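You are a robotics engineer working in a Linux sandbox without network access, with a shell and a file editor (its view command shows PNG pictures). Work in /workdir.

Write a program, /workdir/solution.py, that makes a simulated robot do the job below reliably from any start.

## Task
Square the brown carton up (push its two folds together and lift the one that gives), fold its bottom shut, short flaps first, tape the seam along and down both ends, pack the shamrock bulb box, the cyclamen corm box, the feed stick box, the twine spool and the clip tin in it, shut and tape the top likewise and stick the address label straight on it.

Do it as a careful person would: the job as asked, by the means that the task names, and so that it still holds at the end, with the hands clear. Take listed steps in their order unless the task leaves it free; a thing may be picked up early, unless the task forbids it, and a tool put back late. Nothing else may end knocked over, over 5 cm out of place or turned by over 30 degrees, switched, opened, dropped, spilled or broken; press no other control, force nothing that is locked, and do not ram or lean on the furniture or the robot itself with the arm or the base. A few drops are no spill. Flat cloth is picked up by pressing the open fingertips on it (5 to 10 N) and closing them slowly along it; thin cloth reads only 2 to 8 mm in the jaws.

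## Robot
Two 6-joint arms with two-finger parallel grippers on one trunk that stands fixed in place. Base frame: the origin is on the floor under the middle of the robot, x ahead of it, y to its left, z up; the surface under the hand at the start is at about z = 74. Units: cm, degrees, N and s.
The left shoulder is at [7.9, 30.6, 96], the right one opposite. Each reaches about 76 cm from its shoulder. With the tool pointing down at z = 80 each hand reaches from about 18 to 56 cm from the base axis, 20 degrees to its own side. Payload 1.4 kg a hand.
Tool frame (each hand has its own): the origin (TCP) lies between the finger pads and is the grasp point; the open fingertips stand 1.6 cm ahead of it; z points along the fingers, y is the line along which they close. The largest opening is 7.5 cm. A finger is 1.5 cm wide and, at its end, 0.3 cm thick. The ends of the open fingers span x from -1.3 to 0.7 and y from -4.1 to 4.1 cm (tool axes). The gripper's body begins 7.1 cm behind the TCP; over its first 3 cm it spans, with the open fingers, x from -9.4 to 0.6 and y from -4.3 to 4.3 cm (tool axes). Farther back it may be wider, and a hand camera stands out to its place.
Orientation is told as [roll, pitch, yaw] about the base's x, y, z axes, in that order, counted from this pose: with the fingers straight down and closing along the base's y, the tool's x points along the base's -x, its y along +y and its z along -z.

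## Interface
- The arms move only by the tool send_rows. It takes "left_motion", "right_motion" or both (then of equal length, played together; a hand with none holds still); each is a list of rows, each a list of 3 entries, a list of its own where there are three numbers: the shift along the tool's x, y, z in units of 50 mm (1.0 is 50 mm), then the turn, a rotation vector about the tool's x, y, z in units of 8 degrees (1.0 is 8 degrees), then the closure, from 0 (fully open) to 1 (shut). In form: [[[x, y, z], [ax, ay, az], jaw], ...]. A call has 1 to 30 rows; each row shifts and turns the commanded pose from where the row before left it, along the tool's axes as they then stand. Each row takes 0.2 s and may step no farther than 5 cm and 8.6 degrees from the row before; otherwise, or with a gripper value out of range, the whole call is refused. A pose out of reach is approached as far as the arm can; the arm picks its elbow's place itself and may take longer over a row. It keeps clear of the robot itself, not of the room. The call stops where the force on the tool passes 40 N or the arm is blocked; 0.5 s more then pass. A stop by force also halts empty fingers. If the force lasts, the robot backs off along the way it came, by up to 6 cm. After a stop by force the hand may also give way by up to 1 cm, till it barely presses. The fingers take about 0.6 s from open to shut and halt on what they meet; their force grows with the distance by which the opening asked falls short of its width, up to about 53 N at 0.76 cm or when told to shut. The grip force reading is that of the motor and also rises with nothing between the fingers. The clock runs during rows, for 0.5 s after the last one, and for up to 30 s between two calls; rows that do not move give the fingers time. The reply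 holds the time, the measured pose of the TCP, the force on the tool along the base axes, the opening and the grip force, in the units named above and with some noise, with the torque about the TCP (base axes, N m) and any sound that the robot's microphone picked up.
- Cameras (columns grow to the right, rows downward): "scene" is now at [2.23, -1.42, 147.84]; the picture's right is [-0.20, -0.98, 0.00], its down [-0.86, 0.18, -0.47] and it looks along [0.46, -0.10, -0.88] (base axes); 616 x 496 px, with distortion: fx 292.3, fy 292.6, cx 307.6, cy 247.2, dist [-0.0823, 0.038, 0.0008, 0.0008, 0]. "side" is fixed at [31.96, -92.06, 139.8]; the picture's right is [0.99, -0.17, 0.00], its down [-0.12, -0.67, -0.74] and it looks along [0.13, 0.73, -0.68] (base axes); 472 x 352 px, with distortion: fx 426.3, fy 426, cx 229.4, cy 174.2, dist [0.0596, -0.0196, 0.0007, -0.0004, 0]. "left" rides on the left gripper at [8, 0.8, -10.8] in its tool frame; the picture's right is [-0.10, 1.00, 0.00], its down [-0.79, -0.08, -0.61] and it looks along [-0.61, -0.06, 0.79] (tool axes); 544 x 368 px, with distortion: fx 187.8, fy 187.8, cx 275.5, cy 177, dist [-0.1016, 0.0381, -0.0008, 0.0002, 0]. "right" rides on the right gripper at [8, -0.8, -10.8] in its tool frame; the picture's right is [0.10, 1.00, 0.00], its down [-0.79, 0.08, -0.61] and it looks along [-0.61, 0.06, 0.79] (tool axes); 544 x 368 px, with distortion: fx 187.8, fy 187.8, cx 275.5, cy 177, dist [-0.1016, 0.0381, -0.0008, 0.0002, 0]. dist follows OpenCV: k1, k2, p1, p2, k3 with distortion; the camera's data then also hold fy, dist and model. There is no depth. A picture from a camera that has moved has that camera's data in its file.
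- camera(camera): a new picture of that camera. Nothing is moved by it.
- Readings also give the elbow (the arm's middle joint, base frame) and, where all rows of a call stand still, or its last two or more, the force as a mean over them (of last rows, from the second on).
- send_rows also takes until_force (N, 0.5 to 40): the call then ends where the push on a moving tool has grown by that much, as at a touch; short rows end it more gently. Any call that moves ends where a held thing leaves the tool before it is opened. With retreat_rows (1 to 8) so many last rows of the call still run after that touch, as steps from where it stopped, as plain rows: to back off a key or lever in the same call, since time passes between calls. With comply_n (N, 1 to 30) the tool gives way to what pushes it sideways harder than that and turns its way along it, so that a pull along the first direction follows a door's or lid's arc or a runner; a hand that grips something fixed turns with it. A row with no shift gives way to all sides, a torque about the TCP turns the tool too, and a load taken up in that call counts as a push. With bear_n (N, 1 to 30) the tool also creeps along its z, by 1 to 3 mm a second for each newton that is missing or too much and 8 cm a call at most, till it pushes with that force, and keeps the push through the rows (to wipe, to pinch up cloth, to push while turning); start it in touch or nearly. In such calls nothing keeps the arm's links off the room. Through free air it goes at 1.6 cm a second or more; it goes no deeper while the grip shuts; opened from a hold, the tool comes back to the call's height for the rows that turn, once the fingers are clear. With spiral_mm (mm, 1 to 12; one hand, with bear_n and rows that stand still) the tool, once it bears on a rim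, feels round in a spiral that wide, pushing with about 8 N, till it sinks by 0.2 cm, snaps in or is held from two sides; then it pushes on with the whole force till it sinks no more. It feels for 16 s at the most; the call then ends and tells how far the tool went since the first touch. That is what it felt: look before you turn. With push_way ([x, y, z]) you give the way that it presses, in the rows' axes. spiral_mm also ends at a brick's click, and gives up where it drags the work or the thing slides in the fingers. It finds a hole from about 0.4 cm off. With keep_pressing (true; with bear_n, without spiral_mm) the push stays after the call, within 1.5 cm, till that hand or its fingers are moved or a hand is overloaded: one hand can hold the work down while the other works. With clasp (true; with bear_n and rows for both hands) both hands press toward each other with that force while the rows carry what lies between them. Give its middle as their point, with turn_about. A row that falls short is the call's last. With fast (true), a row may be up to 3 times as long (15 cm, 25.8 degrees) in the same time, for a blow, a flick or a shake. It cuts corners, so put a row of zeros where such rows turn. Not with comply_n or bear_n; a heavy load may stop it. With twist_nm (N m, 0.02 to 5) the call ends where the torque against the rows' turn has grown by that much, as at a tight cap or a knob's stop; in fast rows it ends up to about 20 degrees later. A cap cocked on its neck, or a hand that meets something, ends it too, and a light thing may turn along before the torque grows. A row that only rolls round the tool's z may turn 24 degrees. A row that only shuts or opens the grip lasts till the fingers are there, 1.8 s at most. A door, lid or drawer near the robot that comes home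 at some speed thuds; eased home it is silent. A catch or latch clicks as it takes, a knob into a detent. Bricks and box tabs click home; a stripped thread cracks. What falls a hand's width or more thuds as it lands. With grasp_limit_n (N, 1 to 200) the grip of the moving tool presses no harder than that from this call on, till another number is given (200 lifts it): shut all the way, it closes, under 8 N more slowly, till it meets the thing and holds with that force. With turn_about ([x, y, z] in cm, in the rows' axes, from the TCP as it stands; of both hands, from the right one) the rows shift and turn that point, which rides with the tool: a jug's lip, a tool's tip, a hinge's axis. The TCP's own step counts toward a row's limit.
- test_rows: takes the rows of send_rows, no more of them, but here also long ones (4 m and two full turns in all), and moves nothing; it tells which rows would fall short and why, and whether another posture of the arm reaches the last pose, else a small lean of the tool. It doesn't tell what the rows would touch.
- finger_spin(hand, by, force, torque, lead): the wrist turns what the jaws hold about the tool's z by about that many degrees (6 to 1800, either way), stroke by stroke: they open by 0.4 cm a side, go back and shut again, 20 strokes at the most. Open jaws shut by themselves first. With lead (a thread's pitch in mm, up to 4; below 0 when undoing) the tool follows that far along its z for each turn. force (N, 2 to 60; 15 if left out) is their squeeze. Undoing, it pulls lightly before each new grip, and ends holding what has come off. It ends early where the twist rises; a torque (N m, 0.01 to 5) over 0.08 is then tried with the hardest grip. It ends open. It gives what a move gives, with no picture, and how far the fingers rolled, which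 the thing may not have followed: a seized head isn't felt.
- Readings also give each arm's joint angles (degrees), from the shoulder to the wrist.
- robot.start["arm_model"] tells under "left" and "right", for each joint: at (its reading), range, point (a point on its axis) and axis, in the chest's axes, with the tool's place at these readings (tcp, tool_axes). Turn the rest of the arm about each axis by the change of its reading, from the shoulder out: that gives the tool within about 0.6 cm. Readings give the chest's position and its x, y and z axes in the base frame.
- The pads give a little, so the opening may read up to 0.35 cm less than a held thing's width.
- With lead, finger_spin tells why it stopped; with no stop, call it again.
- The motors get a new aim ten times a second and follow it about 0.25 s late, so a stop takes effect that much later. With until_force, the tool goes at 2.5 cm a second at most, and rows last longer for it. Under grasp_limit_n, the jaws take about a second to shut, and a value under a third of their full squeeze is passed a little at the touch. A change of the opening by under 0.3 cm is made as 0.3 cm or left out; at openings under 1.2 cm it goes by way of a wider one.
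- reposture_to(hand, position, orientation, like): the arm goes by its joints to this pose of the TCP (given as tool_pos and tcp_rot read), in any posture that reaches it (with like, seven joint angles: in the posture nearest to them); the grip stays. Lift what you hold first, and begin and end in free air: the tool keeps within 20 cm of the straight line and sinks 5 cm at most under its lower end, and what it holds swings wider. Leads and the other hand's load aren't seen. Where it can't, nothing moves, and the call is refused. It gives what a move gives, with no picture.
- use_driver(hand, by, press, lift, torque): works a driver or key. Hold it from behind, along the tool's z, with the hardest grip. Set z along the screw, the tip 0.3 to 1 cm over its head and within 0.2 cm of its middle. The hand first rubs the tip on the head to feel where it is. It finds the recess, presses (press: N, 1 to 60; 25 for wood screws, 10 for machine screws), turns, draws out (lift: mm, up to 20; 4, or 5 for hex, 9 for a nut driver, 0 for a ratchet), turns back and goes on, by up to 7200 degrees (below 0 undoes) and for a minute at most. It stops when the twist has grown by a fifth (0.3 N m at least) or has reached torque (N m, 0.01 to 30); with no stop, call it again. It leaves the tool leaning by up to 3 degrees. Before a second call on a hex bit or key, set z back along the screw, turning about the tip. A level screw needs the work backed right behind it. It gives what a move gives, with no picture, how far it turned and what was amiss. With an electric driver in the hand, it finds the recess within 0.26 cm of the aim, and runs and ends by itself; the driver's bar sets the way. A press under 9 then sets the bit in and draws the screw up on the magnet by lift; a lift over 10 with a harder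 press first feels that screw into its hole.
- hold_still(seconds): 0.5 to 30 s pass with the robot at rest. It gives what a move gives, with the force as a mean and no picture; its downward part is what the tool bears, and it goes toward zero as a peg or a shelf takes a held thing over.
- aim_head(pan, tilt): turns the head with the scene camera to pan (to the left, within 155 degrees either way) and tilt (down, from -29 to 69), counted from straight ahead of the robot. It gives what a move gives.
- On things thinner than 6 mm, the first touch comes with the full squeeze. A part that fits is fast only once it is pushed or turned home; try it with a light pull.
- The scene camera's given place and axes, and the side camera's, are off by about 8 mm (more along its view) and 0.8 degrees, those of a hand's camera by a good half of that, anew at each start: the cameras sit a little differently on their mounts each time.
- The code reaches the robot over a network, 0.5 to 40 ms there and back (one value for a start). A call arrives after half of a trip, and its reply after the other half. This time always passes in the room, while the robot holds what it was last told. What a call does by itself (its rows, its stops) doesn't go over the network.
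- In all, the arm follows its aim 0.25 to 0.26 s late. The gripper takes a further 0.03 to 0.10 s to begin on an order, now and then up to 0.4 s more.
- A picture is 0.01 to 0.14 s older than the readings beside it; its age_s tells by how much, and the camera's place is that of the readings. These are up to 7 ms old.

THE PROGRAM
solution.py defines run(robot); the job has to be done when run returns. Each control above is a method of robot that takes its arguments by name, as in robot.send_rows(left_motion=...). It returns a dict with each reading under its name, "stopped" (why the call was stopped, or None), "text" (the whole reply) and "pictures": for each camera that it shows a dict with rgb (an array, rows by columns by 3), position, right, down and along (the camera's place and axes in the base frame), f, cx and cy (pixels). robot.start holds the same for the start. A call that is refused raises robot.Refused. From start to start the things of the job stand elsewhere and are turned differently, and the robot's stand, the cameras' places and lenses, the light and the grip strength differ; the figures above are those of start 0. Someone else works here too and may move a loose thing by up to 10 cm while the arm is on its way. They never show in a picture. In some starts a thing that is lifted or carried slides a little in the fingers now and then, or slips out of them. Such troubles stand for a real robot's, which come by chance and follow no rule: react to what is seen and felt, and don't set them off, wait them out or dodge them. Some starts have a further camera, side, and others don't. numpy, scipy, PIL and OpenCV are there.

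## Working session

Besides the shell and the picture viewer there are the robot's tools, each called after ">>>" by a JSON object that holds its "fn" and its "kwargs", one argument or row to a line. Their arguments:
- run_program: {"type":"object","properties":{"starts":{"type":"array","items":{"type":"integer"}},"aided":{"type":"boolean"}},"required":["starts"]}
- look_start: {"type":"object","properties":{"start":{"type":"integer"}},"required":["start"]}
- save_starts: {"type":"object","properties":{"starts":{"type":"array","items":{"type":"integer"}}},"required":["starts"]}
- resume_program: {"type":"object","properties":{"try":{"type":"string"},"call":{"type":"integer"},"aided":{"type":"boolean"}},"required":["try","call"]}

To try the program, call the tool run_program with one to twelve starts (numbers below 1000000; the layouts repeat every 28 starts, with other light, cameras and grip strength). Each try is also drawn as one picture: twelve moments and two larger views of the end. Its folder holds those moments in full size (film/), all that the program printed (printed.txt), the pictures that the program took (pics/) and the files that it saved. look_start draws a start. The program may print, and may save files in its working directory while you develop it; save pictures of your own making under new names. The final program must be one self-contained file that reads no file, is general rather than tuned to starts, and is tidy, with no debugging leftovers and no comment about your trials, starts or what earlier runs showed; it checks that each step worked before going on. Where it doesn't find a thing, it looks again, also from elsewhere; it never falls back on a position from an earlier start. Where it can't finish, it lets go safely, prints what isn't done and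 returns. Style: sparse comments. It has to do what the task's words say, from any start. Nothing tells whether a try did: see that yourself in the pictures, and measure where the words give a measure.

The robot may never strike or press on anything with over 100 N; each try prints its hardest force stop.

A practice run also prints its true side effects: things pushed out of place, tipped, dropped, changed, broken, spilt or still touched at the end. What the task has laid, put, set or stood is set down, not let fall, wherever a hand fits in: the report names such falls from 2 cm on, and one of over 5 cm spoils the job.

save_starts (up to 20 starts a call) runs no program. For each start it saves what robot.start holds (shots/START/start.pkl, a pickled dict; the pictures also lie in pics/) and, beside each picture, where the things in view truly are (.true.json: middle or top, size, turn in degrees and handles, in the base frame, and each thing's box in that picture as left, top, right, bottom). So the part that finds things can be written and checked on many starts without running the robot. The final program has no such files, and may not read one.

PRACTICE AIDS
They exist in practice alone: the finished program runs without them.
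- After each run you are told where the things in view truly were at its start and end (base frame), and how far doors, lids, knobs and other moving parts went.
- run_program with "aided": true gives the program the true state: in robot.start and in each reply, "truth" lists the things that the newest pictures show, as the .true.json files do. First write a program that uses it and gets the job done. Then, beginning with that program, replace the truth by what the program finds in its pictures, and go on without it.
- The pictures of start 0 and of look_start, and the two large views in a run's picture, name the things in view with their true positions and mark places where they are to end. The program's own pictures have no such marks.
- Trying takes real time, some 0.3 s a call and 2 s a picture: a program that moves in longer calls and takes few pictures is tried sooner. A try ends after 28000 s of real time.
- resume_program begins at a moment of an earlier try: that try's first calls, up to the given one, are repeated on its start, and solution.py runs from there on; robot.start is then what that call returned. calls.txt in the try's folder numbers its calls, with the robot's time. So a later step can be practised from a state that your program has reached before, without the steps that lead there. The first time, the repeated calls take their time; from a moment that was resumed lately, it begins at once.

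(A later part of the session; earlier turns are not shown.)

```bash
cd /workdir; wc -l src/*; ls tools exp | head -100; cat tools/mk.sh; cat src/a_kin.py src/b_rig.py
```

```text
  142 src/a_kin.py
  211 src/b_rig.py
   44 src/c_shape.py
  146 src/d_plan.py
   98 src/e_things.py
  308 src/f_see.py
  129 src/g_eyes.py
  155 src/h_square.py
   99 src/i_fold.py
  118 src/j_tape.py
  191 src/k_pack.py
   42 src/l_label.py
   89 src/m_job.py
 1772 total
exp:
e1.py
e10.py
e11.py
e12.py
e13.py
e14.py
e15.py
e16.py
e17.py
e18.py
e19.py
e2.py
e20.py
e21.py
e22.py
e23.py
e24.py
e25.py
e26.py
e27.py
e28.py
e29.py
e3.py
e30.py
e31.py
e32.py
e33.py
e4.py
e5.py
e6.py
e7.py
e8.py
e9.py
e9b.py
pre1.py

tools:
cal.py
dbg.py
devcal.py
drawlay.py
dry.py
dry2.py
dry_more.py
dryall.sh
grip.py
gunsearch.py
heard.py
last.sh
layouts.py
ls_starts.py
mk.sh
mont.py
off.py
reach.py
sc.sh
tables.pkl
tables.py
vis.py
zoom.py
#!/bin/bash
# usage: mk.sh experiment.py [run_dir call]  -> solution.py = src/* + dbg + experiment (+ replay)
cd /workdir
cat src/*.py tools/devcal.py tools/dbg.py $1 > solution.py
SRC=None; N=0
if [ -n "$2" ]; then SRC="'$(ls -d /workdir/runs/$2*)'"; N=$3; fi
cat >> solution.py <<X

_run = run
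def run(robot):
    try: _run(Proxy(robot, $SRC, $N))
    except Exception: print(_tb.format_exc())
X
python3 -m py_compile solution.py
from functools import lru_cache, partial
from itertools import product

import numpy as np
import cv2
from scipy.optimize import least_squares
from scipy.spatial.distance import cdist
from scipy.spatial.transform import Rotation

HANDS = ("left", "right")
X, Y, Z = np.eye(3)
DOWN = np.diag([-1.0, 1.0, -1.0])


def vec(*a):
    return np.array(a, float)


def unit(v):
    v = np.asarray(v, float)
    return v / np.linalg.norm(v)


def turn(axis, degrees):
    return Rotation.from_rotvec(unit(axis) * np.radians(degrees)).as_matrix()


def rpy(roll, pitch, yaw):
    return Rotation.from_euler("xyz", [roll, pitch, yaw], degrees=True).as_matrix() @ DOWN


def to_rpy(R):
    return Rotation.from_matrix(R @ DOWN).as_euler("xyz", degrees=True)


def rotvec(R):
    return np.degrees(Rotation.from_matrix(R).as_rotvec())


def from_rotvec(v):
    return Rotation.from_rotvec(np.radians(v)).as_matrix()


def aim(z, x):
    """Tool axes with the fingers along z and the camera's side toward x."""
    z = unit(z)
    x = unit(np.asarray(x, float) - z * np.dot(x, z))
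    return np.column_stack([x, cross(z, x), z])


def cross(a, b):
    return np.array([a[1] * b[2] - a[2] * b[1], a[2] * b[0] - a[0] * b[2], a[0] * b[1] - a[1] * b[0]])


def sin(degrees):
    return np.sin(np.radians(degrees))


def cos(degrees):
    return np.cos(np.radians(degrees))


def heading(degrees):
    return vec(cos(degrees), sin(degrees), 0)


def bearing(v):
    return np.degrees(np.arctan2(v[1], v[0]))


def wrap(a, period=360.0):
    return (a + period / 2) % period - period / 2


# Arm: base yaw, three parallel pitch joints, a side bend and a roll.
UPPER, FORE, FORE_BEND, WRIST, HAND, HAND_SIDE = 26.4, 25.22, 13.76, 7.4, 16.65, 4.42
LIMITS = np.array([[-148, 173], [-88, 118], [2, 175], [-88, 88], [-88, 88], [-118, 118]], float)


def shoulder(hand):
    return vec(6, 30 if hand == "left" else -30, 96)


def solve_arm(hand, p, R):
    """Joint angles, their least margin to a limit (degrees) and the elbow and wrist places."""
    w = p - R @ vec(HAND_SIDE, 0, HAND) - shoulder(hand)
    q1 = np.arctan2(w[1], w[0])
    u, n = vec(np.cos(q1), np.sin(q1), 0), vec(-np.sin(q1), np.cos(q1), 0)
    z = R[:, 2]
    pitch = np.arctan2(z @ u, z[2]) % (2 * np.pi)
    q5 = np.arcsin(np.clip(z @ n, -1, 1))
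    x0 = u * np.cos(pitch) - Z * np.sin(pitch)
    q6 = np.arctan2(R[:, 0] @ cross(z, x0), R[:, 0] @ x0)
    r, h = w @ u - WRIST * np.sin(pitch) - 2.0, w[2] - WRIST * np.cos(pitch)
    d = np.hypot(r, h)
    c = (d * d - UPPER**2 - FORE**2) / (2 * UPPER * FORE)
    bend = np.arccos(np.clip(c, -1, 1))
    q2 = np.arctan2(r, h) - np.arctan2(FORE * np.sin(bend), UPPER + FORE * np.cos(bend))
    q = np.degrees([q1, q2, bend, 0, q5, q6])
    q[2] += FORE_BEND
    q[3] = wrap(np.degrees(pitch) - q[1] - q[2])
    low, high = q - LIMITS[:, 0], LIMITS[:, 1] - q
    low[0] = high[0] = 140 - abs(q[0])
    low[2] = np.degrees(bend) - 10 if c < 1 else -10 - 100 * (c - 1)
    elbow = shoulder(hand) + u * (2 + UPPER * np.sin(q2)) + Z * UPPER * np.cos(q2)
    return q, min(low.min(), high.min()), elbow, shoulder(hand) + u * (r + 2) + Z * h


def margin(hand, p, R):
    return solve_arm(hand, np.asarray(p, float), R)[1]


def chain(hand, q):
    """Points on the joint axes, the axes, and the tool's pose."""
    q = np.radians(q)
    u, n = vec(np.cos(q[0]), np.sin(q[0]), 0), vec(-np.sin(q[0]), np.cos(q[0]), 0)
    pitch = q[1] + q[2] + q[3]
    upper, fore, wrist = (u * np.sin(a) + Z * np.cos(a) for a in (q[1], q[1] + q[2] - np.radians(FORE_BEND), pitch))
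    points = shoulder(hand) + np.cumsum([0 * u, 2 * u, UPPER * upper, FORE * fore, WRIST * wrist, 0 * u], 0)
    x0 = u * np.cos(pitch) - Z * np.sin(pitch)
    z = wrist * np.cos(q[4]) + n * np.sin(q[4])
    y0 = n * np.cos(q[4]) - wrist * np.sin(q[4])
    x, y = x0 * np.cos(q[5]) + y0 * np.sin(q[5]), y0 * np.cos(q[5]) - x0 * np.sin(q[5])
    return points, np.array([Z, n, n, n, -x0, z]), points[4] + HAND_SIDE * x + HAND * z, np.column_stack([x, y, z])


def joint_torques(hand, q, point, force):
    points, axes, _, _ = chain(hand, q)
    return (np.cross(point - points, force) * axes).sum(1) / 100


def reachable(hand, p, R, point=np.zeros(3)):
    """The pose itself or, beyond the joints' range, the nearest one that keeps the tool's point in place."""
    q, spare = solve_arm(hand, p, R)[:2]
    if spare >= 5:
        return p, R
    low, high = LIMITS[:, 0] + vec(15, 5.5, 27.5, 5.5, 5.5, 5.5), LIMITS[:, 1] - 5.5

    def miss(q):
        at, axes = chain(hand, q)[2:]
        return np.r_[8 * (at + axes @ point - p - R @ point), rotvec(R.T @ axes)]
    return chain(hand, least_squares(miss, np.clip(q, low + 0.1, high - 0.1), bounds=(low, high), xtol=1e-4).x)[2:]


class Failed(Exception):
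    pass


# Ranges of log(green / red), log(green / blue) and log brightness, counted from the table's colour.
COLOURS = {
    "table": ((-0.12, 0.11), (-0.15, 0.15), (-1.6, 0.45)),
    "green": ((0.12, 1.0), (-0.08, 0.7), (-2.0, 0.6)),
    "pink": ((-1.5, -0.38), (-1.2, -0.27), (-1.5, 1.0)),
    "blue": ((-0.14, 0.8), (-1.3, -0.32), (-2.0, 0.8)),
    "yellow": ((-0.4, -0.1), (0.25, 2.0), (-1.2, 0.9)),
    "tan": ((-0.58, -0.3), (0.0, 0.36), (-1.0, 0.7)),
    "white": ((-0.36, -0.12), (-0.34, -0.03), (0.15, 1.2)),
    "grey": ((-0.36, -0.05), (-0.5, -0.14), (-3.0, 1.2)),
    "card": ((-0.62, -0.24), (-0.08, 0.42), (-1.3, 0.6)),
    "tape": ((-1.2, -0.45), (0.42, 2.0), (-1.6, 0.5)),
    "red": ((-3.0, -0.85), (-0.6, 0.3), (-2.0, 0.5)),
}


class Camera:
    def __init__(self, data):
        self.rgb = np.ascontiguousarray(data["rgb"])
        self.pos = np.array(data["position"], float)
        axes = np.column_stack([data["right"], data["down"], data["along"]])
        self.R = Rotation.from_matrix(axes).as_matrix()
        self.K = np.array([[data["f"], 0, data["cx"]], [0, data.get("fy", data["f"]), data["cy"]], [0, 0, 1]])
        self.dist = np.array(data.get("dist", np.zeros(5)), float)
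        self.smooth = cv2.GaussianBlur(self.rgb.astype(np.float32), (0, 0), 0.7) + 4
        red, green, blue = cv2.split(np.log(self.smooth))
        tone = np.dstack([green - red, green - blue, (red + green + blue) / 3])
        table = tone[(np.abs(tone[..., 0] - 0.23) < 0.13) & (np.abs(tone[..., 1] - 0.22) < 0.12) & (tone[..., 2] > 4)]
        self.tone = tone - (np.median(table, 0) if len(table) > 3000 else (0.23, 0.21, 4.9))

    def mask(self, *colours):
        return np.any([self.printed() if name == "print" else cv2.inRange(self.tone, *zip(*COLOURS[name])) for name in colours], 0)

    def printed(self):
        """Fine white print on green, which blurs to the table's colour."""
        light, table = self.tone[..., 2], self.mask("table")
        grain = cv2.GaussianBlur(np.abs(light - cv2.medianBlur(light, 5)), (0, 0), 1.5)
        return table & (light > -0.25) & (grain > 0.012 + 1.5 * np.median(grain[table]))

    def project(self, points):
        c = (np.asarray(points, float) - self.pos) @ self.R
        depth = np.maximum(c[..., 2], 1e-3)
        x, y = np.clip(c[..., 0] / depth, -4, 4), np.clip(c[..., 1] / depth, -4, 4)
        k1, k2, p1, p2, k3 = self.dist
        r2 = x * x + y * y
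        k = np.polyval([k3, k2, k1, 1], np.minimum(r2, 4))
        u = x * k + 2 * p1 * x * y + p2 * (r2 + 2 * x * x)
        v = y * k + p1 * (r2 + 2 * y * y) + 2 * p2 * x * y
        return np.stack([u * self.K[0, 0] + self.K[0, 2], v * self.K[1, 1] + self.K[1, 2]], -1)

    def rays(self, pixels):
        px = np.asarray(pixels, float)
        stop = (cv2.TERM_CRITERIA_COUNT, 20, 0)
        xy = cv2.undistortPointsIter(px.reshape(-1, 1, 2), self.K, self.dist, None, None, stop).reshape(px.shape)
        return np.concatenate([xy, np.ones(px.shape[:-1] + (1,))], -1) @ self.R.T

    def on_plane(self, pixels, point, normal=Z):
        if np.ndim(point) == 0:
            point = Z * point
        d = self.rays(pixels)
        return self.pos + d * (((point - self.pos) @ normal) / (d @ normal))[..., None]

    def cast(self, points, z):
        """Where the points appear on a level plane."""
        d = points - self.pos
        return self.pos + d * ((z - self.pos[2]) / np.minimum(d[..., 2:], -0.5))


GIVE = np.degrees(1 / vec(80, 80, 80, 10, 10, 10))
NO_PUSH = (np.zeros(3), np.zeros(3))


class Arm:
    """One arm's errors (joint zeros, base shift, camera mount) and the load that bends it."""

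    def __init__(self, hand):
        self.hand = hand
        self.errors = np.zeros(15)
        self.loads = {}

    def true_pose(self, p, R, errors=None):
        errors = self.errors if errors is None else errors
        _, _, p, R = chain(self.hand, solve_arm(self.hand, p, R)[0] + errors[:6])
        return p + errors[6:9], R

    def joints(self, p, R):
        return solve_arm(self.hand, p - self.errors[6:9], R)[0]

    def command(self, p, R, push):
        """The pose to ask for so that the tool comes to p, R, pushing with (force, point in the tool)."""
        q = self.joints(p, R)
        torque = np.zeros(6)
        for force, point in list(self.loads.values()) + [(-push[0], push[1])]:
            torque += joint_torques(self.hand, q, p - self.errors[6:9] + R @ point, force)
        return chain(self.hand, q - self.errors[:6] - GIVE * torque)[2:]

    def reach(self, p, R, push=NO_PUSH):
        """How many degrees the nearest joint stays from its limit."""
        plain = margin(self.hand, p - self.errors[6:9], R)
        return plain if plain < -5 else min(plain + 6, margin(self.hand, *self.command(p, R, push)))


class Rig:
    """Turns way points in true coordinates into rows."""

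    def __init__(self, robot):
        self.robot = robot
        self.last = robot.start
        self.arms = {h: Arm(h) for h in HANDS}
        self.head_error = np.zeros(6)
        self.cmd = {h: self.reading(h) for h in HANDS}
        self.goal = {}
        for h in HANDS:
            self.sync(h, 0.0)

    def sync(self, hand, jaw=None):
        self.goal[hand] = [*self.pose(hand), self.goal[hand][2] if jaw is None else jaw, NO_PUSH]

    def reading(self, hand):
        return np.array(self.last[hand + "_tool_pos"], float), rpy(*self.last[hand + "_tcp_rot"])

    def pose(self, hand):
        return self.arms[hand].true_pose(*self.reading(hand))

    def opening(self, hand):
        return self.last[hand + "_opening"]

    def force(self, hand):
        return np.array(self.last.get(hand + "_mean force", self.last[hand + "_ft_force"]), float)

    def look(self, name):
        cam = Camera(self.robot.camera(camera=name)["pictures"][name])
        cam.name, cam.given = name, (cam.pos, cam.R)
        if name in HANDS:
            cam.reading, cam.opening = self.reading(name), self.opening(name)
        return self.place(cam)

    def place(self, cam, errors=None):
        pos, R = cam.given
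        if cam.name in HANDS:
            errors = self.arms[cam.name].errors if errors is None else errors
            p0, R0 = cam.reading
            p1, R1 = self.arms[cam.name].true_pose(p0, R0, errors)
            cam.pos = p1 + R1 @ (R0.T @ (pos - p0) + errors[12:])
            cam.R = R1 @ from_rotvec(errors[9:12]) @ R0.T @ R
        elif cam.name == "scene":
            errors = self.head_error if errors is None else errors
            cam.pos, cam.R = pos + R @ errors[3:], R @ from_rotvec(errors[:3])
        return cam

    def wait(self, seconds):
        self.last = self.robot.hold_still(seconds=seconds)

    def head(self, pan, tilt):
        self.last = self.robot.aim_head(pan=float(pan), tilt=float(tilt))

    def follow(self, paths, step=3.0, spin=7.0, **options):
        """paths: for each hand a list of (position, axes, jaw, push); None keeps the value before."""
        now = {h: self.goal[h] for h in paths}
        tracks = {h: [] for h in paths}
        for i in range(max(map(len, paths.values()))):
            goal, count = {}, 1
            for h, path in paths.items():
                given = (tuple(path[i]) if i < len(path) else ()) + (None,) * 4
                goal[h] = [now[h][k] if given[k] is None else given[k] for k in range(4)]
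                far = np.linalg.norm(goal[h][0] - now[h][0]) / step
                round_ = np.linalg.norm(rotvec(now[h][1].T @ goal[h][1])) / spin
                count = max(count, int(np.ceil(max(far, round_) - 1e-6)))
            for h in paths:
                (p0, R0, _, f0), (p1, R1, jaw, f1) = now[h], goal[h]
                twist = rotvec(R0.T @ R1)
                for s in np.arange(1, count + 1) / count:
                    push = (f0[0] + (f1[0] - f0[0]) * s, f1[1] if f1[0].any() else f0[1])
                    tracks[h].append([p0 + (p1 - p0) * s, R0 @ from_rotvec(twist * s), jaw, push])
                now[h] = goal[h]
        return self.play(tracks, options)

    def play(self, tracks, options):
        rows = {h: [] for h in tracks}
        at = {h: self.cmd[h] for h in tracks}
        for i in range(len(next(iter(tracks.values())))):
            to = {h: reachable(h, *self.arms[h].command(t[i][0], t[i][1], t[i][3]), t[i][3][1]) for h, t in tracks.items()}
            twist = {h: rotvec(at[h][1].T @ to[h][1]) for h in tracks}
            count = int(max(max(np.linalg.norm(to[h][0] - at[h][0]) / 4.9, np.linalg.norm(twist[h]) / 8.4) for h in tracks)) + 1
            for h in tracks:
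                shift = (to[h][0] - at[h][0]) / count
                for k in range(count):
                    R = at[h][1] @ from_rotvec(twist[h] * k / count)
                    rows[h].append([(R.T @ shift / 5).tolist(), (twist[h] / count / 8).tolist(), float(tracks[h][i][2])])
            at = to
        total = len(next(iter(rows.values())))
        chunk = int(np.ceil(total / np.ceil(total / 30)))
        for i in range(0, total, chunk):
            self.last = self.robot.send_rows(**{h + "_motion": r[i:i + chunk] for h, r in rows.items()}, **options)
            if self.last["stopped"] or "out of reach" in self.last["text"]:
                for h in tracks:
                    self.cmd[h] = self.reading(h)
                    self.sync(h, rows[h][i:i + chunk][-1][2])
                return False
        for h in tracks:
            self.cmd[h], self.goal[h] = at[h], tracks[h][-1]
        return True

    def move(self, hand, p=None, R=None, jaw=None, push=None, **options):
        return self.follow({hand: [(p, R, jaw, push)]}, **options)
```

```bash
cd /workdir; cat src/c_shape.py src/d_plan.py src/e_things.py
```

```text
def edge_points(corners, closed=False, step=1.0):
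    corners = np.array(list(corners) + [corners[0]] * closed, float)
    return np.vstack([np.linspace(a, b, int(np.linalg.norm(b - a) / step) + 2) for a, b in zip(corners, corners[1:])])


@lru_cache(64)
def hand_points(opening):
    """Points on the fingers, and on the rest of the hand, in the tool's frame."""
    fingers, body = [], []
    for side in (-1, 1):
        for inner in (0, 1):
            outline = [(0.7, 2.8, -6), (0.7, 2.8, -4.7), (0.7, 0.3, 1.6), (-0.6, 0.3, 1.6), (-3, 1.2, -1.2), (-6.5, 2.4, -4), (-9.4, 2.8, -5.3)]
            fingers.append(edge_points([(x, side * (opening / 2 + y * (1 - inner)), z) for x, y, z in outline], True))
    for z in (-6, -8.4):
        body.append(edge_points([(0.6, 4.5, z), (-9.4, 4.5, z), (-9.4, -4.5, z), (0.6, -4.5, z)], True, 1.5))
    ring = np.radians(np.arange(0, 360, 45))
    for z in (-10.5, -13, -16, -19):
        body.append(np.column_stack([2.9 * np.cos(ring) - HAND_SIDE, 2.9 * np.sin(ring), z + 0 * ring]))
    body.append(edge_points([(-1.5, 0, -12.2), (8, 0, -12.2)]))
    for y in (-1.9, 1.9):
        body.append([(7.3, y, -12), (8.9, y, -10.4), (10.5, y, -12), (8.9, y, -13.6)])
    return np.vstack(fingers), np.vstack(body)


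def arm_balls(hand, q):
    """Middles and radii of balls that cover the arm from the elbow to the wrist."""
    points, axes = chain(hand, q)[:2]
    middles = np.vstack([np.linspace(points[1], points[2], 5), np.linspace(points[2], points[3], 7)[1:], points[4], points[4] + axes[4] * 4.5])
    return middles, vec(4.5, 4.5, 4.5, 4.5, 5, 4, 3.5, 3.5, 3.5, 3.5, 4, 3.3, 3.3)


class Box:
    def __init__(self, middle, axes, size, name=""):
        self.middle, self.axes, self.half, self.name = np.array(middle, float), axes, np.array(size, float) / 2, name

    def distance(self, points):
        d = np.abs((points - self.middle) @ self.axes) - self.half
        return np.linalg.norm(np.maximum(d, 0), axis=-1) + np.minimum(d.max(-1), 0)

    def corners(self):
        signs = np.array([(i, j, k) for i in (-1, 1) for j in (-1, 1) for k in (-1, 1)])
        return self.middle + (signs * self.half) @ self.axes.T


TIP = vec(0, 0, 1.6)
PLATFORM = Box((0, 0, 76), np.eye(3), (32, 100, 20))
MAST = Box((0, 0, 115), np.eye(3), (8, 8, 70))
LOWEST = vec(-115, -80, 27, -80, -79, -109)
HIGHEST = vec(115, 108, 166, 80, 79, 109)


class Room:
    """What the arms have to keep clear of, and free paths among it."""

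    def __init__(self, rig):
        self.rig = rig
        self.boxes = {}
        self.held = {h: np.zeros((0, 3)) for h in HANDS}
        self.rng = np.random.default_rng(0)

    def forget(self, name):
        self.boxes = {key: box for key, box in self.boxes.items() if not key.startswith(name)}

    def checker(self, hand, opening, skip=(), extra=(), other=None):
        """A function that gives, for true joint angles, the arm's points and their gaps."""
        name = HANDS[hand == "left"]
        own = np.vstack([*hand_points(opening), self.held[hand]])
        boxes = [b for key, b in self.boxes.items() if not key.startswith(tuple(skip))] + [PLATFORM, MAST, *extra]
        axes = np.hstack([b.axes for b in boxes])
        middles = np.hstack([b.middle @ b.axes for b in boxes])
        halves = np.hstack([b.half for b in boxes])
        balls, radii = shoulder(hand) - np.outer([2, 8], Z), vec(5, 5)
        for p, R, jaw, *_ in [self.rig.goal[name]] if other is None else other:
            arm, thick = arm_balls(name, self.rig.arms[name].joints(p, R))
            rest = np.vstack([*hand_points(7.5 * (1 - jaw)), self.held[name]])[::3] @ R.T + p
            balls, radii = np.vstack([balls, arm, rest]), np.r_[radii, thick + 1.5, np.full(len(rest), 1.5)]
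        shift = self.rig.arms[hand].errors[6:9]

        def gaps(q):
            p, R = chain(hand, q)[2:]
            arm, thick = arm_balls(hand, q)
            points = np.vstack([arm[5:], own @ R.T + p]) + shift
            thick = np.r_[thick[5:], np.zeros(len(own))]
            d = (np.abs(points @ axes - middles) - halves).reshape(len(points), -1, 3)
            d = np.sqrt((np.maximum(d, 0) ** 2).sum(-1)) + np.minimum(d.max(-1), 0)
            return points, np.minimum(d.min(1), (cdist(points, balls) - radii).min(1)) - thick
        return gaps

    def gap(self, hand, p, R, opening=7.5, **more):
        return self.checker(hand, opening, **more)(self.rig.arms[hand].joints(p, R))[1].min()

    def ease(self, hand, tip, R, point=TIP, opening=0.0, stiff=(1, 1, 1), near=None, wanted=2.0, slope=0.3, play=90, **more):
        """Turns the hand about its working point, as little as reach and clearance ask. Gives p, R and a cost."""
        gaps, arm = self.checker(hand, opening, **more), self.rig.arms[hand]
        ends = point + np.outer([-0.5, 0.5], Y) * opening

        def faults(v):
            axes = R @ from_rotvec(v)
            p = tip - axes @ point
            q, spare = solve_arm(hand, p - arm.errors[6:9], axes)[:2]
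            points, d = gaps(q)
            away = cdist(points, ends @ axes.T + p).min(1)
            short = np.maximum(np.minimum(wanted, slope * (away - 2.5)) - d, 0) * (away > 1.5)
            asked = q - arm.errors[:6]
            limits = np.maximum(np.r_[LOWEST + 7 - asked, asked - HIGHEST + 7, 8 - spare], 0)
            smooth = 0 * v if near is None else rotvec(near.T @ axes) * 0.06
            return np.r_[v * stiff * 0.05, np.maximum(np.abs(v) - play, 0) * 0.4, smooth, limits * 0.5, 2.5 * short.max(), 0.5 * np.linalg.norm(short)]

        first = np.zeros(3) if near is None else rotvec(R.T @ near) * (np.array(stiff) < 5)
        fit = least_squares(lambda u: faults(u - 1000), first + 1000, diff_step=3e-4, x_scale=10, max_nfev=15, ftol=3e-3)
        R = R @ from_rotvec(fit.x - 1000)
        return tip - R @ point, R, fit.cost

    def stroke(self, hand, tips, choices, scenes=None, others=None, after=None, **more):
        """Poses along a working point's path, from the best of several nominal orientations (one, or one a step)."""
        best = (np.inf, None)
        for choice in choices:
            poses, cost, near = [], 0, after
            for i, tip in enumerate(tips):
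                here = dict(more, **({"extra": scenes[i]} if scenes else {}), **({"other": [others[i]]} if others else {}))
                p, near, part = self.ease(hand, tip, choice if np.ndim(choice) == 2 else choice[i], near=near, **here)
                poses.append((p, near))
                cost += part / len(tips)
                if cost > best[0]:
                    break
            else:
                best = (cost, poses)
        self.cost = best[0]
        return best[1]

    def path(self, hand, q0, q1, gap, wanted):
        """Joint angles along a way that keeps the wanted gap, or as much of it as the two ends allow."""
        zero = self.rig.arms[hand].errors[:6]
        low, high = np.minimum(LOWEST + zero, np.minimum(q0, q1)), np.maximum(HIGHEST + zero, np.maximum(q0, q1))
        weight = vec(1, 1, 0.8, 0.45, 0.35, 0.3)
        ends = [(q, min(wanted, gap(q)) - 0.25) for q in (q0, q1)]

        def length(a, b):
            return np.linalg.norm((a - b) * weight, axis=-1)

        def free(a, b):
            count = int(length(a, b) / 1.5) + 2
            for i in self.rng.permutation(count):
                q = a + (b - a) * i / (count - 1)
                if gap(q) < min([wanted] + [g + 0.06 * wanted * length(q, e) for e, g in ends]):
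                    return False
            return True

        route = [q0, q1] if free(q0, q1) else None
        trees = [[[q0]], [[q1]]]
        for attempt in range(1200):
            if route:
                break
            tree, other = trees[attempt % 2], trees[1 - attempt % 2]
            target = np.clip(q0 + (q1 - q0) * self.rng.random(6) + self.rng.normal(size=6) * (8 + attempt / 15) / weight, low, high)
            near = min(tree, key=lambda branch: length(branch[-1], target))
            target = near[-1] + (target - near[-1]) * min(1, self.rng.uniform(4, 30) / (length(near[-1], target) + 1e-9))
            if free(near[-1], target):
                tree.append(near + [target])
                near = min(other, key=lambda branch: length(branch[-1], target))
                if free(target, near[-1]):
                    route = (tree[-1] + near[::-1])[::1 - 2 * (attempt % 2)]
        if not route and wanted > 0.7:
            return self.path(hand, q0, q1, gap, wanted / 2)
        if not route:
            raise Failed(f"no free way for the {hand} arm")
        for _ in range(40 if len(route) > 2 else 0):
            if len(route) > 2:
                i, j = np.sort(self.rng.choice(len(route) - 1, 2, replace=False))
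                a, b = (route[k] + (route[k + 1] - route[k]) * self.rng.random() for k in (i, j))
                if free(a, b):
                    route = route[:i + 1] + [a, b] + route[j + 1:]
        along = np.r_[0, np.cumsum([max(length(a, b), np.abs(a - b).max() * 0.5) + 1e-9 for a, b in zip(route, route[1:])])]
        stations = np.linspace(0, along[-1], int(along[-1] / 3) + 2)[1:]
        return np.column_stack([np.interp(stations, along, column) for column in np.array(route).T])

    def travel(self, hand, p, R, jaw=None, wanted=3.0, **more):
        rig, arm = self.rig, self.rig.arms[hand]
        jaw = rig.goal[hand][2] if jaw is None else jaw
        near, R = reachable(hand, p - arm.errors[6:9], R)
        if np.linalg.norm(near + arm.errors[6:9] - p) > 2:
            raise Failed(f"the {hand} arm does not reach {np.round(p)}")
        p = near + arm.errors[6:9]
        gaps = self.checker(hand, max(rig.opening(hand), 7.5 * (1 - jaw)), **more)
        route = self.path(hand, arm.joints(*rig.goal[hand][:2]), arm.joints(p, R), lambda q: gaps(q)[1].min(), wanted)
        poses = [chain(hand, q)[2:] for q in route]
        if not rig.follow({hand: [(at + arm.errors[6:9], axes, jaw, NO_PUSH) for at, axes in poses]}, step=4.8, spin=8.3):
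            raise Failed(f"the {hand} arm was stopped on its way: {rig.last['stopped']}")


TABLE = 74.0
LONG, WIDE, CARD, FLAP = 24.35, 17.35, 0.35, 8.6
RIM = (5.1, 4.7)


class Carton:
    """Axes: along the seam, across it, and from bottom to top. Walls 0 and 2 are the long ones; end 0 is the bottom."""

    def __init__(self, middle, axes, shear=90.0, flaps=None):
        self.middle, self.axes, self.shear = np.array(middle, float), axes, shear
        self.flaps = np.zeros((2, 4)) if flaps is None else np.array(flaps, float)

    def but(self, **changes):
        return Carton(**dict(vars(self), **changes))

    def wall(self, i):
        """Middle, direction, outward normal and length."""
        a, b, h = self.axes.T
        side, sign = a * cos(self.shear) - b * sin(self.shear), 1 if i < 2 else -1
        if i % 2:
            return self.middle + sign * a * LONG / 2, side, sign * cross(h, side), WIDE
        return self.middle - sign * side * WIDE / 2, a, sign * b, LONG

    def flap(self, end, i, angle=None):
        """Hinge middle, hinge direction, direction toward the free edge and outward normal."""
        middle, along, out, _ = self.wall(i)
        up, angle = self.axes[:, 2] * (2 * end - 1), self.flaps[end, i] if angle is None else angle
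        return middle + up * RIM[i % 2], along, up * cos(angle) - out * sin(angle), out * cos(angle) + up * sin(angle)

    def panels(self, without=()):
        boxes = []
        for i in range(4):
            middle, along, out, length = self.wall(i)
            boxes.append(Box(middle, np.column_stack([along, self.axes[:, 2], out]), (length + CARD, 2 * RIM[i % 2], CARD)))
            for end in (0, 1):
                if (end, i) not in without:
                    hinge, along, way, out = self.flap(end, i)
                    boxes.append(Box(hinge + way * FLAP / 2, np.column_stack([along, way, out]), (length - CARD, FLAP, CARD)))
        return boxes

    def corners(self):
        return np.vstack([b.corners() for b in self.panels()])

    def on_table(self, lift=0.0):
        return self.but(middle=self.middle + Z * (TABLE + lift - self.corners()[:, 2].min()))

    def folded(self, angles):
        flaps = self.flaps.copy()
        flaps[self.upper, list(angles)] = list(angles.values())
        return self.but(flaps=flaps)

    def frame(self):
        """Level directions to the right along the seam and away from the robot, and the middle of the shut upper face."""
        ex = unit(self.axes[:, 0] * vec(1, 1, 0))
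        return ex, cross(Z, ex), self.middle + Z * (RIM[0] + CARD / 2)

    def sides(self):
        """The near and the far long wall."""
        return (0, 2) if self.axes[:, 1] @ self.frame()[1] < 0 else (2, 0)

    @property
    def upper(self):
        return int(self.axes[2, 2] > 0)


def lying_carton(foot, ex, shear):
    """foot: the middle of the wall that lies on the table."""
    middle = vec(*foot[:2], TABLE + CARD / 2) + (ex * cos(shear) + Z * sin(shear)) * WIDE / 2
    return Carton(middle, np.column_stack([ex, -Z, cross(Z, ex)]), shear)


class Item:
    def __init__(self, name, middle, yaw, size):
        self.name, self.middle, self.yaw, self.size = name, np.array(middle, float), yaw, np.array(size, float)
        self.round = size[0] == size[1]

    def at(self, place, yaw, floor=TABLE):
        return Item(self.name, vec(*place[:2], floor + self.size[2] / 2), yaw, self.size)

    def box(self):
        return Box(self.middle, turn(Z, self.yaw), self.size)

    def rim(self):
        if self.round:
            return self.middle + np.array([heading(a) for a in range(0, 360, 30)]) * self.size[0] / 2
        return edge_points(self.box().corners()[[0, 2, 6, 4]] + Z * self.size[2] / 2, True, 1.5)

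    def yaws(self):
        return self.yaw + np.arange(0, 360, 20 if self.round else 180)

    def grip(self, yaw, lean, bank=0.0):
        """The fingers lean toward the yaw, and bank sideways."""
        way = heading(yaw)
        R = turn(way, bank) @ aim(way * sin(lean) - Z * cos(lean), -way)
        height = max(self.size[2] / 2 - 0.9, 2.1 - self.size[2] / 2)
        return self.middle + Z * height - way * (0.4 if self.round else 1.1) * sin(lean) / sin(33), R
```

```bash
cd /workdir; cat src/f_see.py
```

```text
def sample(image, pixels):
    pixels = np.asarray(pixels, np.float32)
    return cv2.remap(np.asarray(image, np.float32), pixels[..., 0], pixels[..., 1], cv2.INTER_LINEAR)


def prism(middle, radius, height, sides=16):
    ring = np.array([heading(a) for a in np.arange(sides) * 360 / sides]) * radius
    return np.vstack([middle + ring + Z * height / 2, middle + ring - Z * height / 2])


def hulls(cam, solids, z):
    """For each convex solid, its outline on the plane and the numbers of the corners that make it."""
    first = 0
    for solid in solids:
        flat = cam.cast(solid, z)[:, :2]
        order = cv2.convexHull(flat.astype(np.float32), returnPoints=False).ravel()
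        yield flat[order], order + first
        first += len(solid)


def outline(cam, solids, step):
    """Points on the solids' common outline, as weights of their corners, with their pixels and outward normals."""
    corners = np.vstack(solids)
    shapes = list(hulls(cam, solids, TABLE))
    weights, outs = [], []
    for flat, order in shapes:
        for a, b, edge in zip(order, np.roll(order, -1), np.roll(flat, -1, 0) - flat):
            shares = np.arange(0.5, np.linalg.norm(corners[a] - corners[b]) / step + 0.2)
            part = np.zeros((len(shares), len(corners)))
            part[:, b] = shares / max(len(shares), 1)
            part[:, a] = 1 - part[:, b]
            weights.append(part)
            outs.append(np.tile(unit([edge[1], -edge[0], 1e-9]), (len(shares), 1)))
    weights, outs = np.vstack(weights), np.vstack(outs)
    points = cam.cast(weights @ corners, TABLE)
    free = (points - cam.pos) @ cam.R[:, 2] > 3
    for flat, _ in shapes:
        edges, to = np.roll(flat, -1, 0) - flat, (points + outs * 0.3)[:, None, :2] - flat
        free &= (edges[:, 0] * to[..., 1] - edges[:, 1] * to[..., 0]).min(1) < 0
    pixels = cam.project(points)
    along = cam.project(points + np.cross(Z, outs) * 0.1) - pixels
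    normals = along[:, ::-1] * (-1, 1) / (np.linalg.norm(along, axis=1, keepdims=True) + 1e-9)
    free &= ((pixels > 5) & (pixels < np.array(cam.rgb.shape[1::-1]) - 6)).all(1)
    return weights[free], pixels[free], normals[free]


def borders(cam, solids, inside, outside, reach, step):
    """Finds the step from one colour to the other within some pixels of the outline."""
    weights, pixels, normals = outline(cam, solids, step)
    if not len(pixels):
        return weights, pixels, normals, 0
    span = np.arange(-reach - 5, reach + 5.1, 0.5)
    lines = pixels[:, None] + normals[:, None] * span[:, None]
    kernel = np.r_[np.ones(6), np.zeros(9)][None] / 6
    match = np.minimum(cv2.filter2D(sample(inside, lines), -1, kernel), cv2.filter2D(sample(outside, lines), -1, kernel[:, ::-1]))
    match *= np.abs(span) <= reach
    blend = cv2.filter2D(sample(outside, lines) - sample(inside, lines), -1, np.sign(np.arange(-4.0, 5))[None]) / 8
    rows, at = np.arange(len(pixels)), np.argmax((match > 0.7) * (2 + blend - 0.4 * np.abs(span) / reach), 1)
    found = match[rows, at] > 0.7
    colours = sample(cam.smooth, lines)[rows[:, None], np.clip(at[:, None] + np.arange(-6, 7), 0, len(span) - 1)]
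    before, after = colours[:, :2].mean(1, keepdims=True), colours[:, -2:].mean(1, keepdims=True)
    shares = ((colours - after) * (before - after)).sum(2) / (((before - after) ** 2).sum(2) + 1e-6)
    offsets = span[at] + 0.5 * (np.clip(shares[:, 2:-2], 0, 1).sum(1) - 4.5)
    return weights[found], (pixels + normals * offsets[:, None])[found], normals[found], len(pixels)


def misses(cam, solids, border):
    weights, pixels, normals, _ = border
    return ((cam.project(weights @ np.vstack(solids)) - pixels) * normals).sum(1)


def refine(cams, shape, guess, inside, spread, reaches=(5, 3, 2), step=0.5):
    """Fits the shape's values to its borders with the table. Gives them, their deviations and the share of the outline seen."""
    values, spread = np.array(guess, float), np.array(spread, float)
    masks = [(cam.mask(*inside) & ~own_hand(cam), cam.mask("table") & ~cam.mask(*inside)) for cam in cams]
    for reach in reaches:
        found = [borders(cam, shape(values), *pair, reach, step) for cam, pair in zip(cams, masks)]
        for scale in (0.5 * reach, 0.25 * reach):
            trials = [shape(values + change) for change in np.vstack([0 * spread, np.diag(spread) * 0.002])]
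            r, *moved = (np.concatenate([misses(cam, solids, border) for cam, border in zip(cams, found)]) for solids in trials)
            J = (np.array(moved) - r).T / 0.002
            weights = 0.5 / (1 + (r / scale) ** 2) ** 2
            cover = np.linalg.inv((J.T * weights) @ J + np.eye(len(values)))
            values = values - spread * (cover @ ((J.T * weights) @ r + (values - guess) / spread))
    return values, spread * np.sqrt(np.diag(cover)), (np.abs(r) < 1.2).sum() / max(1, sum(border[3] for border in found))


def plan_view(cam, image, middle, half, z, cell):
    """The image as a map of the level plane: rows along x, columns along y."""
    steps = np.arange(-round(half / cell), round(half / cell) + 1) * cell
    points = np.stack(np.broadcast_arrays(middle[0] + steps[:, None], middle[1] + steps, z), -1)
    return sample(image, cam.project(points)) * ((points - cam.pos) @ cam.R[:, 2] > 3)


def search(cam, shape, guess, score, reach, turns, cell=0.4, rim=1.6):
    """The place (x, y, yaw) near the guess where the shape best covers what scores high and is rimmed by what scores low."""
    best = (-np.inf,)
    z = np.vstack(shape(guess))[:, 2].mean()
    size = np.linalg.norm(cam.cast(np.vstack(shape(guess)), z)[:, :2] - guess[:2], axis=1).max() + rim + 1
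    seen, count = plan_view(cam, score, guess, size + reach, z, cell), round(size / cell)
    for yaw in guess[2] + np.asarray(turns):
        body = np.zeros((2 * count + 1,) * 2, np.uint8)
        for flat, _ in hulls(cam, shape(vec(*guess[:2], yaw)), z):
            cv2.fillConvexPoly(body, np.int32(((flat - guess[:2]) / cell + count)[:, ::-1] * 16), 1, shift=4)
        around = cv2.dilate(body, cv2.getStructuringElement(cv2.MORPH_ELLIPSE, (2 * round(rim / cell) + 1,) * 2)) - body
        fits = cv2.matchTemplate(seen, np.float32(body / body.sum() - around / around.sum()), cv2.TM_CCORR)
        at = np.unravel_index(fits.argmax(), fits.shape)
        best = max(best, (fits.max(), *(guess[:2] + (np.array(at) - len(fits) // 2) * cell), yaw))
    return np.array(best[1:]), best[0]


def flat_carton(place):
    """The four panels of the folded tube, flaps and all; the place is that of the wall on the table."""
    ex, ey = heading(place[2]), heading(place[2] + 90)
    panels = ((-11.7, 0, 12.3, 0, 13.7), (12.3, 0, 29.2, 0.6, 13.3), (-11.7, 0.35, 5.3, 0.95, 13.3), (5.3, 0.95, 29.2, 0.95, 13.7))
    return [np.array([vec(*place[:2], TABLE + z + up) + ex * s + ey * w for s, z in (p[:2], p[2:4]) for w in (-p[4], p[4]) for up in (0, CARD)])
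            for p in panels]


def table_box(front, left, thick=2.35):
    return Box((front + 35, left - 60, TABLE - thick / 2), np.eye(3), (70, 120, thick))


def own_hand(cam):
    """The part of a hand camera's picture that the hand may fill."""
    mask = np.zeros(cam.rgb.shape[:2], np.uint8)
    if cam.name in HANDS:
        p, R = cam.reading
        fingers, body = hand_points(round(cam.opening, 1))
        seen = (cam.pos, cam.R)
        cam.pos, cam.R = cam.given
        for part in (*np.split(fingers, 2), body[body[:, 0] < 1]):
            cv2.fillConvexPoly(mask, cv2.convexHull(np.int32(cam.project(part @ R.T + p))), 1)
        cam.pos, cam.R = seen
    return cv2.dilate(mask, np.ones((21, 21))) > 0


ARM_SPREAD = vec(0.8, 0.25, 0.25, 2.5, 2.5, 2.5, 1.0, 1.0, 0.5, 0.4, 0.4, 0.4, 0.4, 0.4, 0.4)
HEAD_SPREAD = vec(0.7, 0.7, 0.7, 0.8, 0.8, 1.2)


def calibrate(rig, cams, table, flat, reaches):
    """Fits the errors of the head and the arms to the outlines of the table and the flat carton in all pictures."""
    parts = {"scene": slice(5, 11), "left": slice(11, 26), "right": slice(26, 41)}
    spread = np.r_[np.full(5, 20.0), HEAD_SPREAD, ARM_SPREAD, ARM_SPREAD]
    mean = np.r_[table, flat, np.zeros(36)]
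    values = np.r_[table, flat, rig.head_error, rig.arms["left"].errors, rig.arms["right"].errors]
    masks = []
    for cam in cams:
        green, card, free = cam.mask("table"), cam.mask("card"), ~own_hand(cam)
        masks.append([(green, ~green & ~card & free), (card, green)])

    def shapes(v):
        return [table_box(*v[:2]).corners()], flat_carton(v[2:5])

    def residuals(cam, found, v):
        rig.place(cam, v[parts[cam.name]])
        return np.concatenate([misses(cam, solids, border) for solids, border in zip(shapes(v), found)])

    for reach in reaches:
        found = [[borders(rig.place(cam, values[parts[cam.name]]), solids, *pair, reach, step)
                  for solids, pair, step in zip(shapes(values), pairs, (2, 1))] for cam, pairs in zip(cams, masks)]
        for scale in reach * vec(0.8, 0.4, 0.2):
            normal, slope = np.diag(spread ** -2.0), (values - mean) / spread ** 2
            for cam, border in zip(cams, found):
                used = np.r_[0:5, parts[cam.name]]
                r = residuals(cam, border, values)
                J = np.column_stack([residuals(cam, border, values + step) - r for step in np.eye(41)[used] * 0.01]) / 0.01
                weights = 1 / (1 + (r / scale) ** 2) ** 2 / (1 + scale ** 2)
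                # No picture counts for more than the arm's play allows.
                play = J[:, -6:] * 0.1
                W = np.diag(weights) - (play.T * weights).T @ np.linalg.solve(np.eye(6) + (play.T * weights) @ play, play.T * weights)
                normal[np.ix_(used, used)] += J.T @ W @ J
                slope[used] += J.T @ W @ r
            values = values - np.linalg.solve(normal, slope)
    rig.head_error = values[parts["scene"]]
    for h in HANDS:
        rig.arms[h].errors = values[parts[h]]
        rig.sync(h)
    for cam in cams:
        rig.place(cam)
    return values[:2], values[2:5]


def find_table(cam):
    """The x of the table's front edge and the y of its left one."""
    score = np.float32(cam.mask("table"))
    return search(cam, lambda place: [table_box(*(place[:2] + (-35, 60))).corners()], vec(62, -22, 0), score, 25, [0], 0.5, 4)[0][:2] + (-35, 60)


def find_flat(cam):
    score = np.float32(cam.mask("card")) - cam.mask("table")
    place, fit = search(cam, flat_carton, vec(45, -20, -90), score, 24, np.arange(-45, 46, 3), 0.6, 2.4)
    return place if fit > 1.1 else None


ITEMS = {"shamrock bulb box": ("green", (7.5, 4.8, 4.0)), "cyclamen corm box": ("pink", (7.5, 4.8, 4.0)),
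         "feed stick box": ("blue", (9.0, 4.2, 2.4)), "twine spool": ("tan", (4.8, 4.8, 3.8)), "clip tin": ("yellow", (5.4, 5.4, 3.0))}
LABEL = vec(11.4, 7.6, 0.02)


def covered(cam, solids, grow=0):
    """The pixels that the solids fill."""
    mask = np.zeros(cam.rgb.shape[:2], np.uint8)
    for flat, _ in hulls(cam, solids, TABLE):
        rim = edge_points(np.c_[flat, np.full(len(flat), TABLE)], True, 2)
        cv2.fillPoly(mask, [np.int32(np.clip(cam.project(rim), -2000, 2000) * 16)], 1, shift=4)
    return cv2.dilate(mask, np.ones((2 * grow + 1,) * 2)) > 0


def arms_in_view(rig, cam):
    solids = []
    for hand in set(HANDS) - {cam.name}:
        p, R = rig.pose(hand)
        fingers, body = hand_points(round(rig.opening(hand), 1))
        solids += [part @ R.T + p for part in (*np.split(fingers, 2), body)]
        balls = [prism(middle, radius, 1.5 * radius, 8) for middle, radius in zip(*arm_balls(hand, rig.arms[hand].joints(p, R)))]
        solids += [np.vstack(pair) for pair in zip(balls, balls[1:])]
    return covered(cam, [solid for solid in solids if solid[:, 2].max() < cam.pos[2] - 3], 1)


def locate(cam, shape, guess, reach, turns, colours, others=(), ignore=None, least=0.6, cell=0.4):
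    """Looks for a thing of these colours on the table. Gives its place, or None."""
    free = ~own_hand(cam) if ignore is None else ~own_hand(cam) & ~ignore
    score = np.float32((cam.mask(*colours) - 0.3 * cam.mask("table")) * free)
    place, _ = search(cam, shape, np.array(guess, float), score, reach, turns, cell * 1.5)
    score = np.float32((cam.mask(*colours) + 0.7 * cam.mask(*others, *colours) - 0.3 * cam.mask("table")) * free)
    place, _ = search(cam, shape, vec(*place[:2], guess[2]), score, 3.5, turns, cell)
    scale = np.clip(cam.K[0, 0] / np.linalg.norm(cam.pos - vec(*place[:2], TABLE)), 3, 8)
    place, _, seen = refine([cam], shape, place, colours + others, (1.5, 1.5, 10), (scale, 3, 2))
    body = covered(cam, shape(place))
    filled = (cam.mask(*colours) & body & free).sum() / max(1, (body & free).sum())
    return place if seen > 0.25 and filled > least else None


def item_shape(size):
    if size[0] == size[1]:
        return lambda place: [prism(vec(*place[:2], TABLE + size[2] / 2), size[0] / 2, size[2])]
    return lambda place: [Box(vec(*place[:2], TABLE + size[2] / 2), turn(Z, place[2]), size).corners()]


def find_item(cam, name, near, reach, ignore=None):
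    colour, size = ITEMS[name]
    turns = [0] if size[0] == size[1] else np.arange(-90, 90, 7.5)
    others = ("white", "print") if colour == "green" else ("white",)
    place = locate(cam, item_shape(size), vec(*near[:2], 0), reach, turns, (colour,), others, ignore, 0.12 if colour == "green" else 0.3)
    return None if place is None else Item(name, vec(*place[:2], TABLE + size[2] / 2), place[2], size)


def gun_shape(place):
    middle, axes = lying_gun(place)
    return [Box(middle + axes @ vec(-8.8, -1.65, 0), axes, (13.1, 2.3, 3.3)).corners(), prism(middle + axes @ vec(3.9, 1, 0), 5.25, 4.8, 24)]


def lying_gun(place):
    return vec(*place[:2], TABLE + 2.9), turn(Z, place[2])


def find_gun(cam, near, reach, ignore=None):
    return locate(cam, gun_shape, near, reach, np.arange(-180, 180, 5), ("red", "tape"), (), ignore, 0.5)


def feeder_boxes(place, under=0.0):
    """The place is that of the label, which points away from the robot."""
    top, axes = vec(*place[:2], TABLE + 7.5), turn(Z, place[2])
    return {"feeder": Box(top + axes @ vec(2.85, 0, -3.75), axes, (10.7, 11.8, 7.5)), "feeder label": Box(top - Z * under / 2, axes, LABEL + Z * under)}


def feeder_shape(place):
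    return [box.corners() for box in feeder_boxes(place).values()]


def find_feeder(cam, near, reach, ignore=None):
    return locate(cam, feeder_shape, near, reach, np.arange(-45, 46, 5), ("grey", "white"), (), ignore)


def poster_box(place):
    axes = turn(Z, place[2]) @ turn(Y, 27)
    return Box(vec(*place[:2], TABLE) + axes @ vec(0.2, 0, 14.85), axes, (0.4, 42, 29.7))


def find_poster(cam, table):
    def shape(place):
        return [poster_box(place).corners()]

    score = np.float32(cam.mask("grey", "white")) - cam.mask("table")
    score *= covered(cam, [table_box(*table).corners()])
    place, _ = search(cam, shape, vec(table[0] + 47, table[1] - 60, 0), score, 15, np.arange(-24, 25, 3), 0.6)
    return refine([cam], shape, place, ("grey", "white"), (2, 2, 4))[0]


def track(cams, guess, reach=4.0, turns=14.0, flaps=(), shear=0.0):
    """The carton on the table near the guess, with the angles of some upper flaps. Also gives deviations and the share seen."""
    def carton(v):
        loose = guess.but(shear=guess.shear + v[3]).folded(dict(zip(flaps, v[4:])))
        return loose.but(middle=vec(*v[:2], 0), axes=turn(Z, v[2]) @ guess.axes).on_table()

    def shape(v):
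        return [box.corners() for box in carton(v).panels()]

    cam, angles = cams[0], np.r_[0, guess.flaps[guess.upper, list(flaps)]]
    score = np.float32(cam.mask("card", "tape")) - cam.mask("table")
    place, _ = search(cam, lambda p: shape(np.r_[p, angles]), vec(*guess.middle[:2], 0), score, reach, np.linspace(-turns, turns, 2 * round(turns / 3) + 1))
    spread = np.r_[2, 2, 6, shear + 1e-3, np.full(len(flaps), 20)]
    values, errors, seen = refine(cams, shape, np.r_[place, angles], ("card", "tape"), spread, (10, 6, 3, 2), 0.7)
    return carton(values), errors, seen
```

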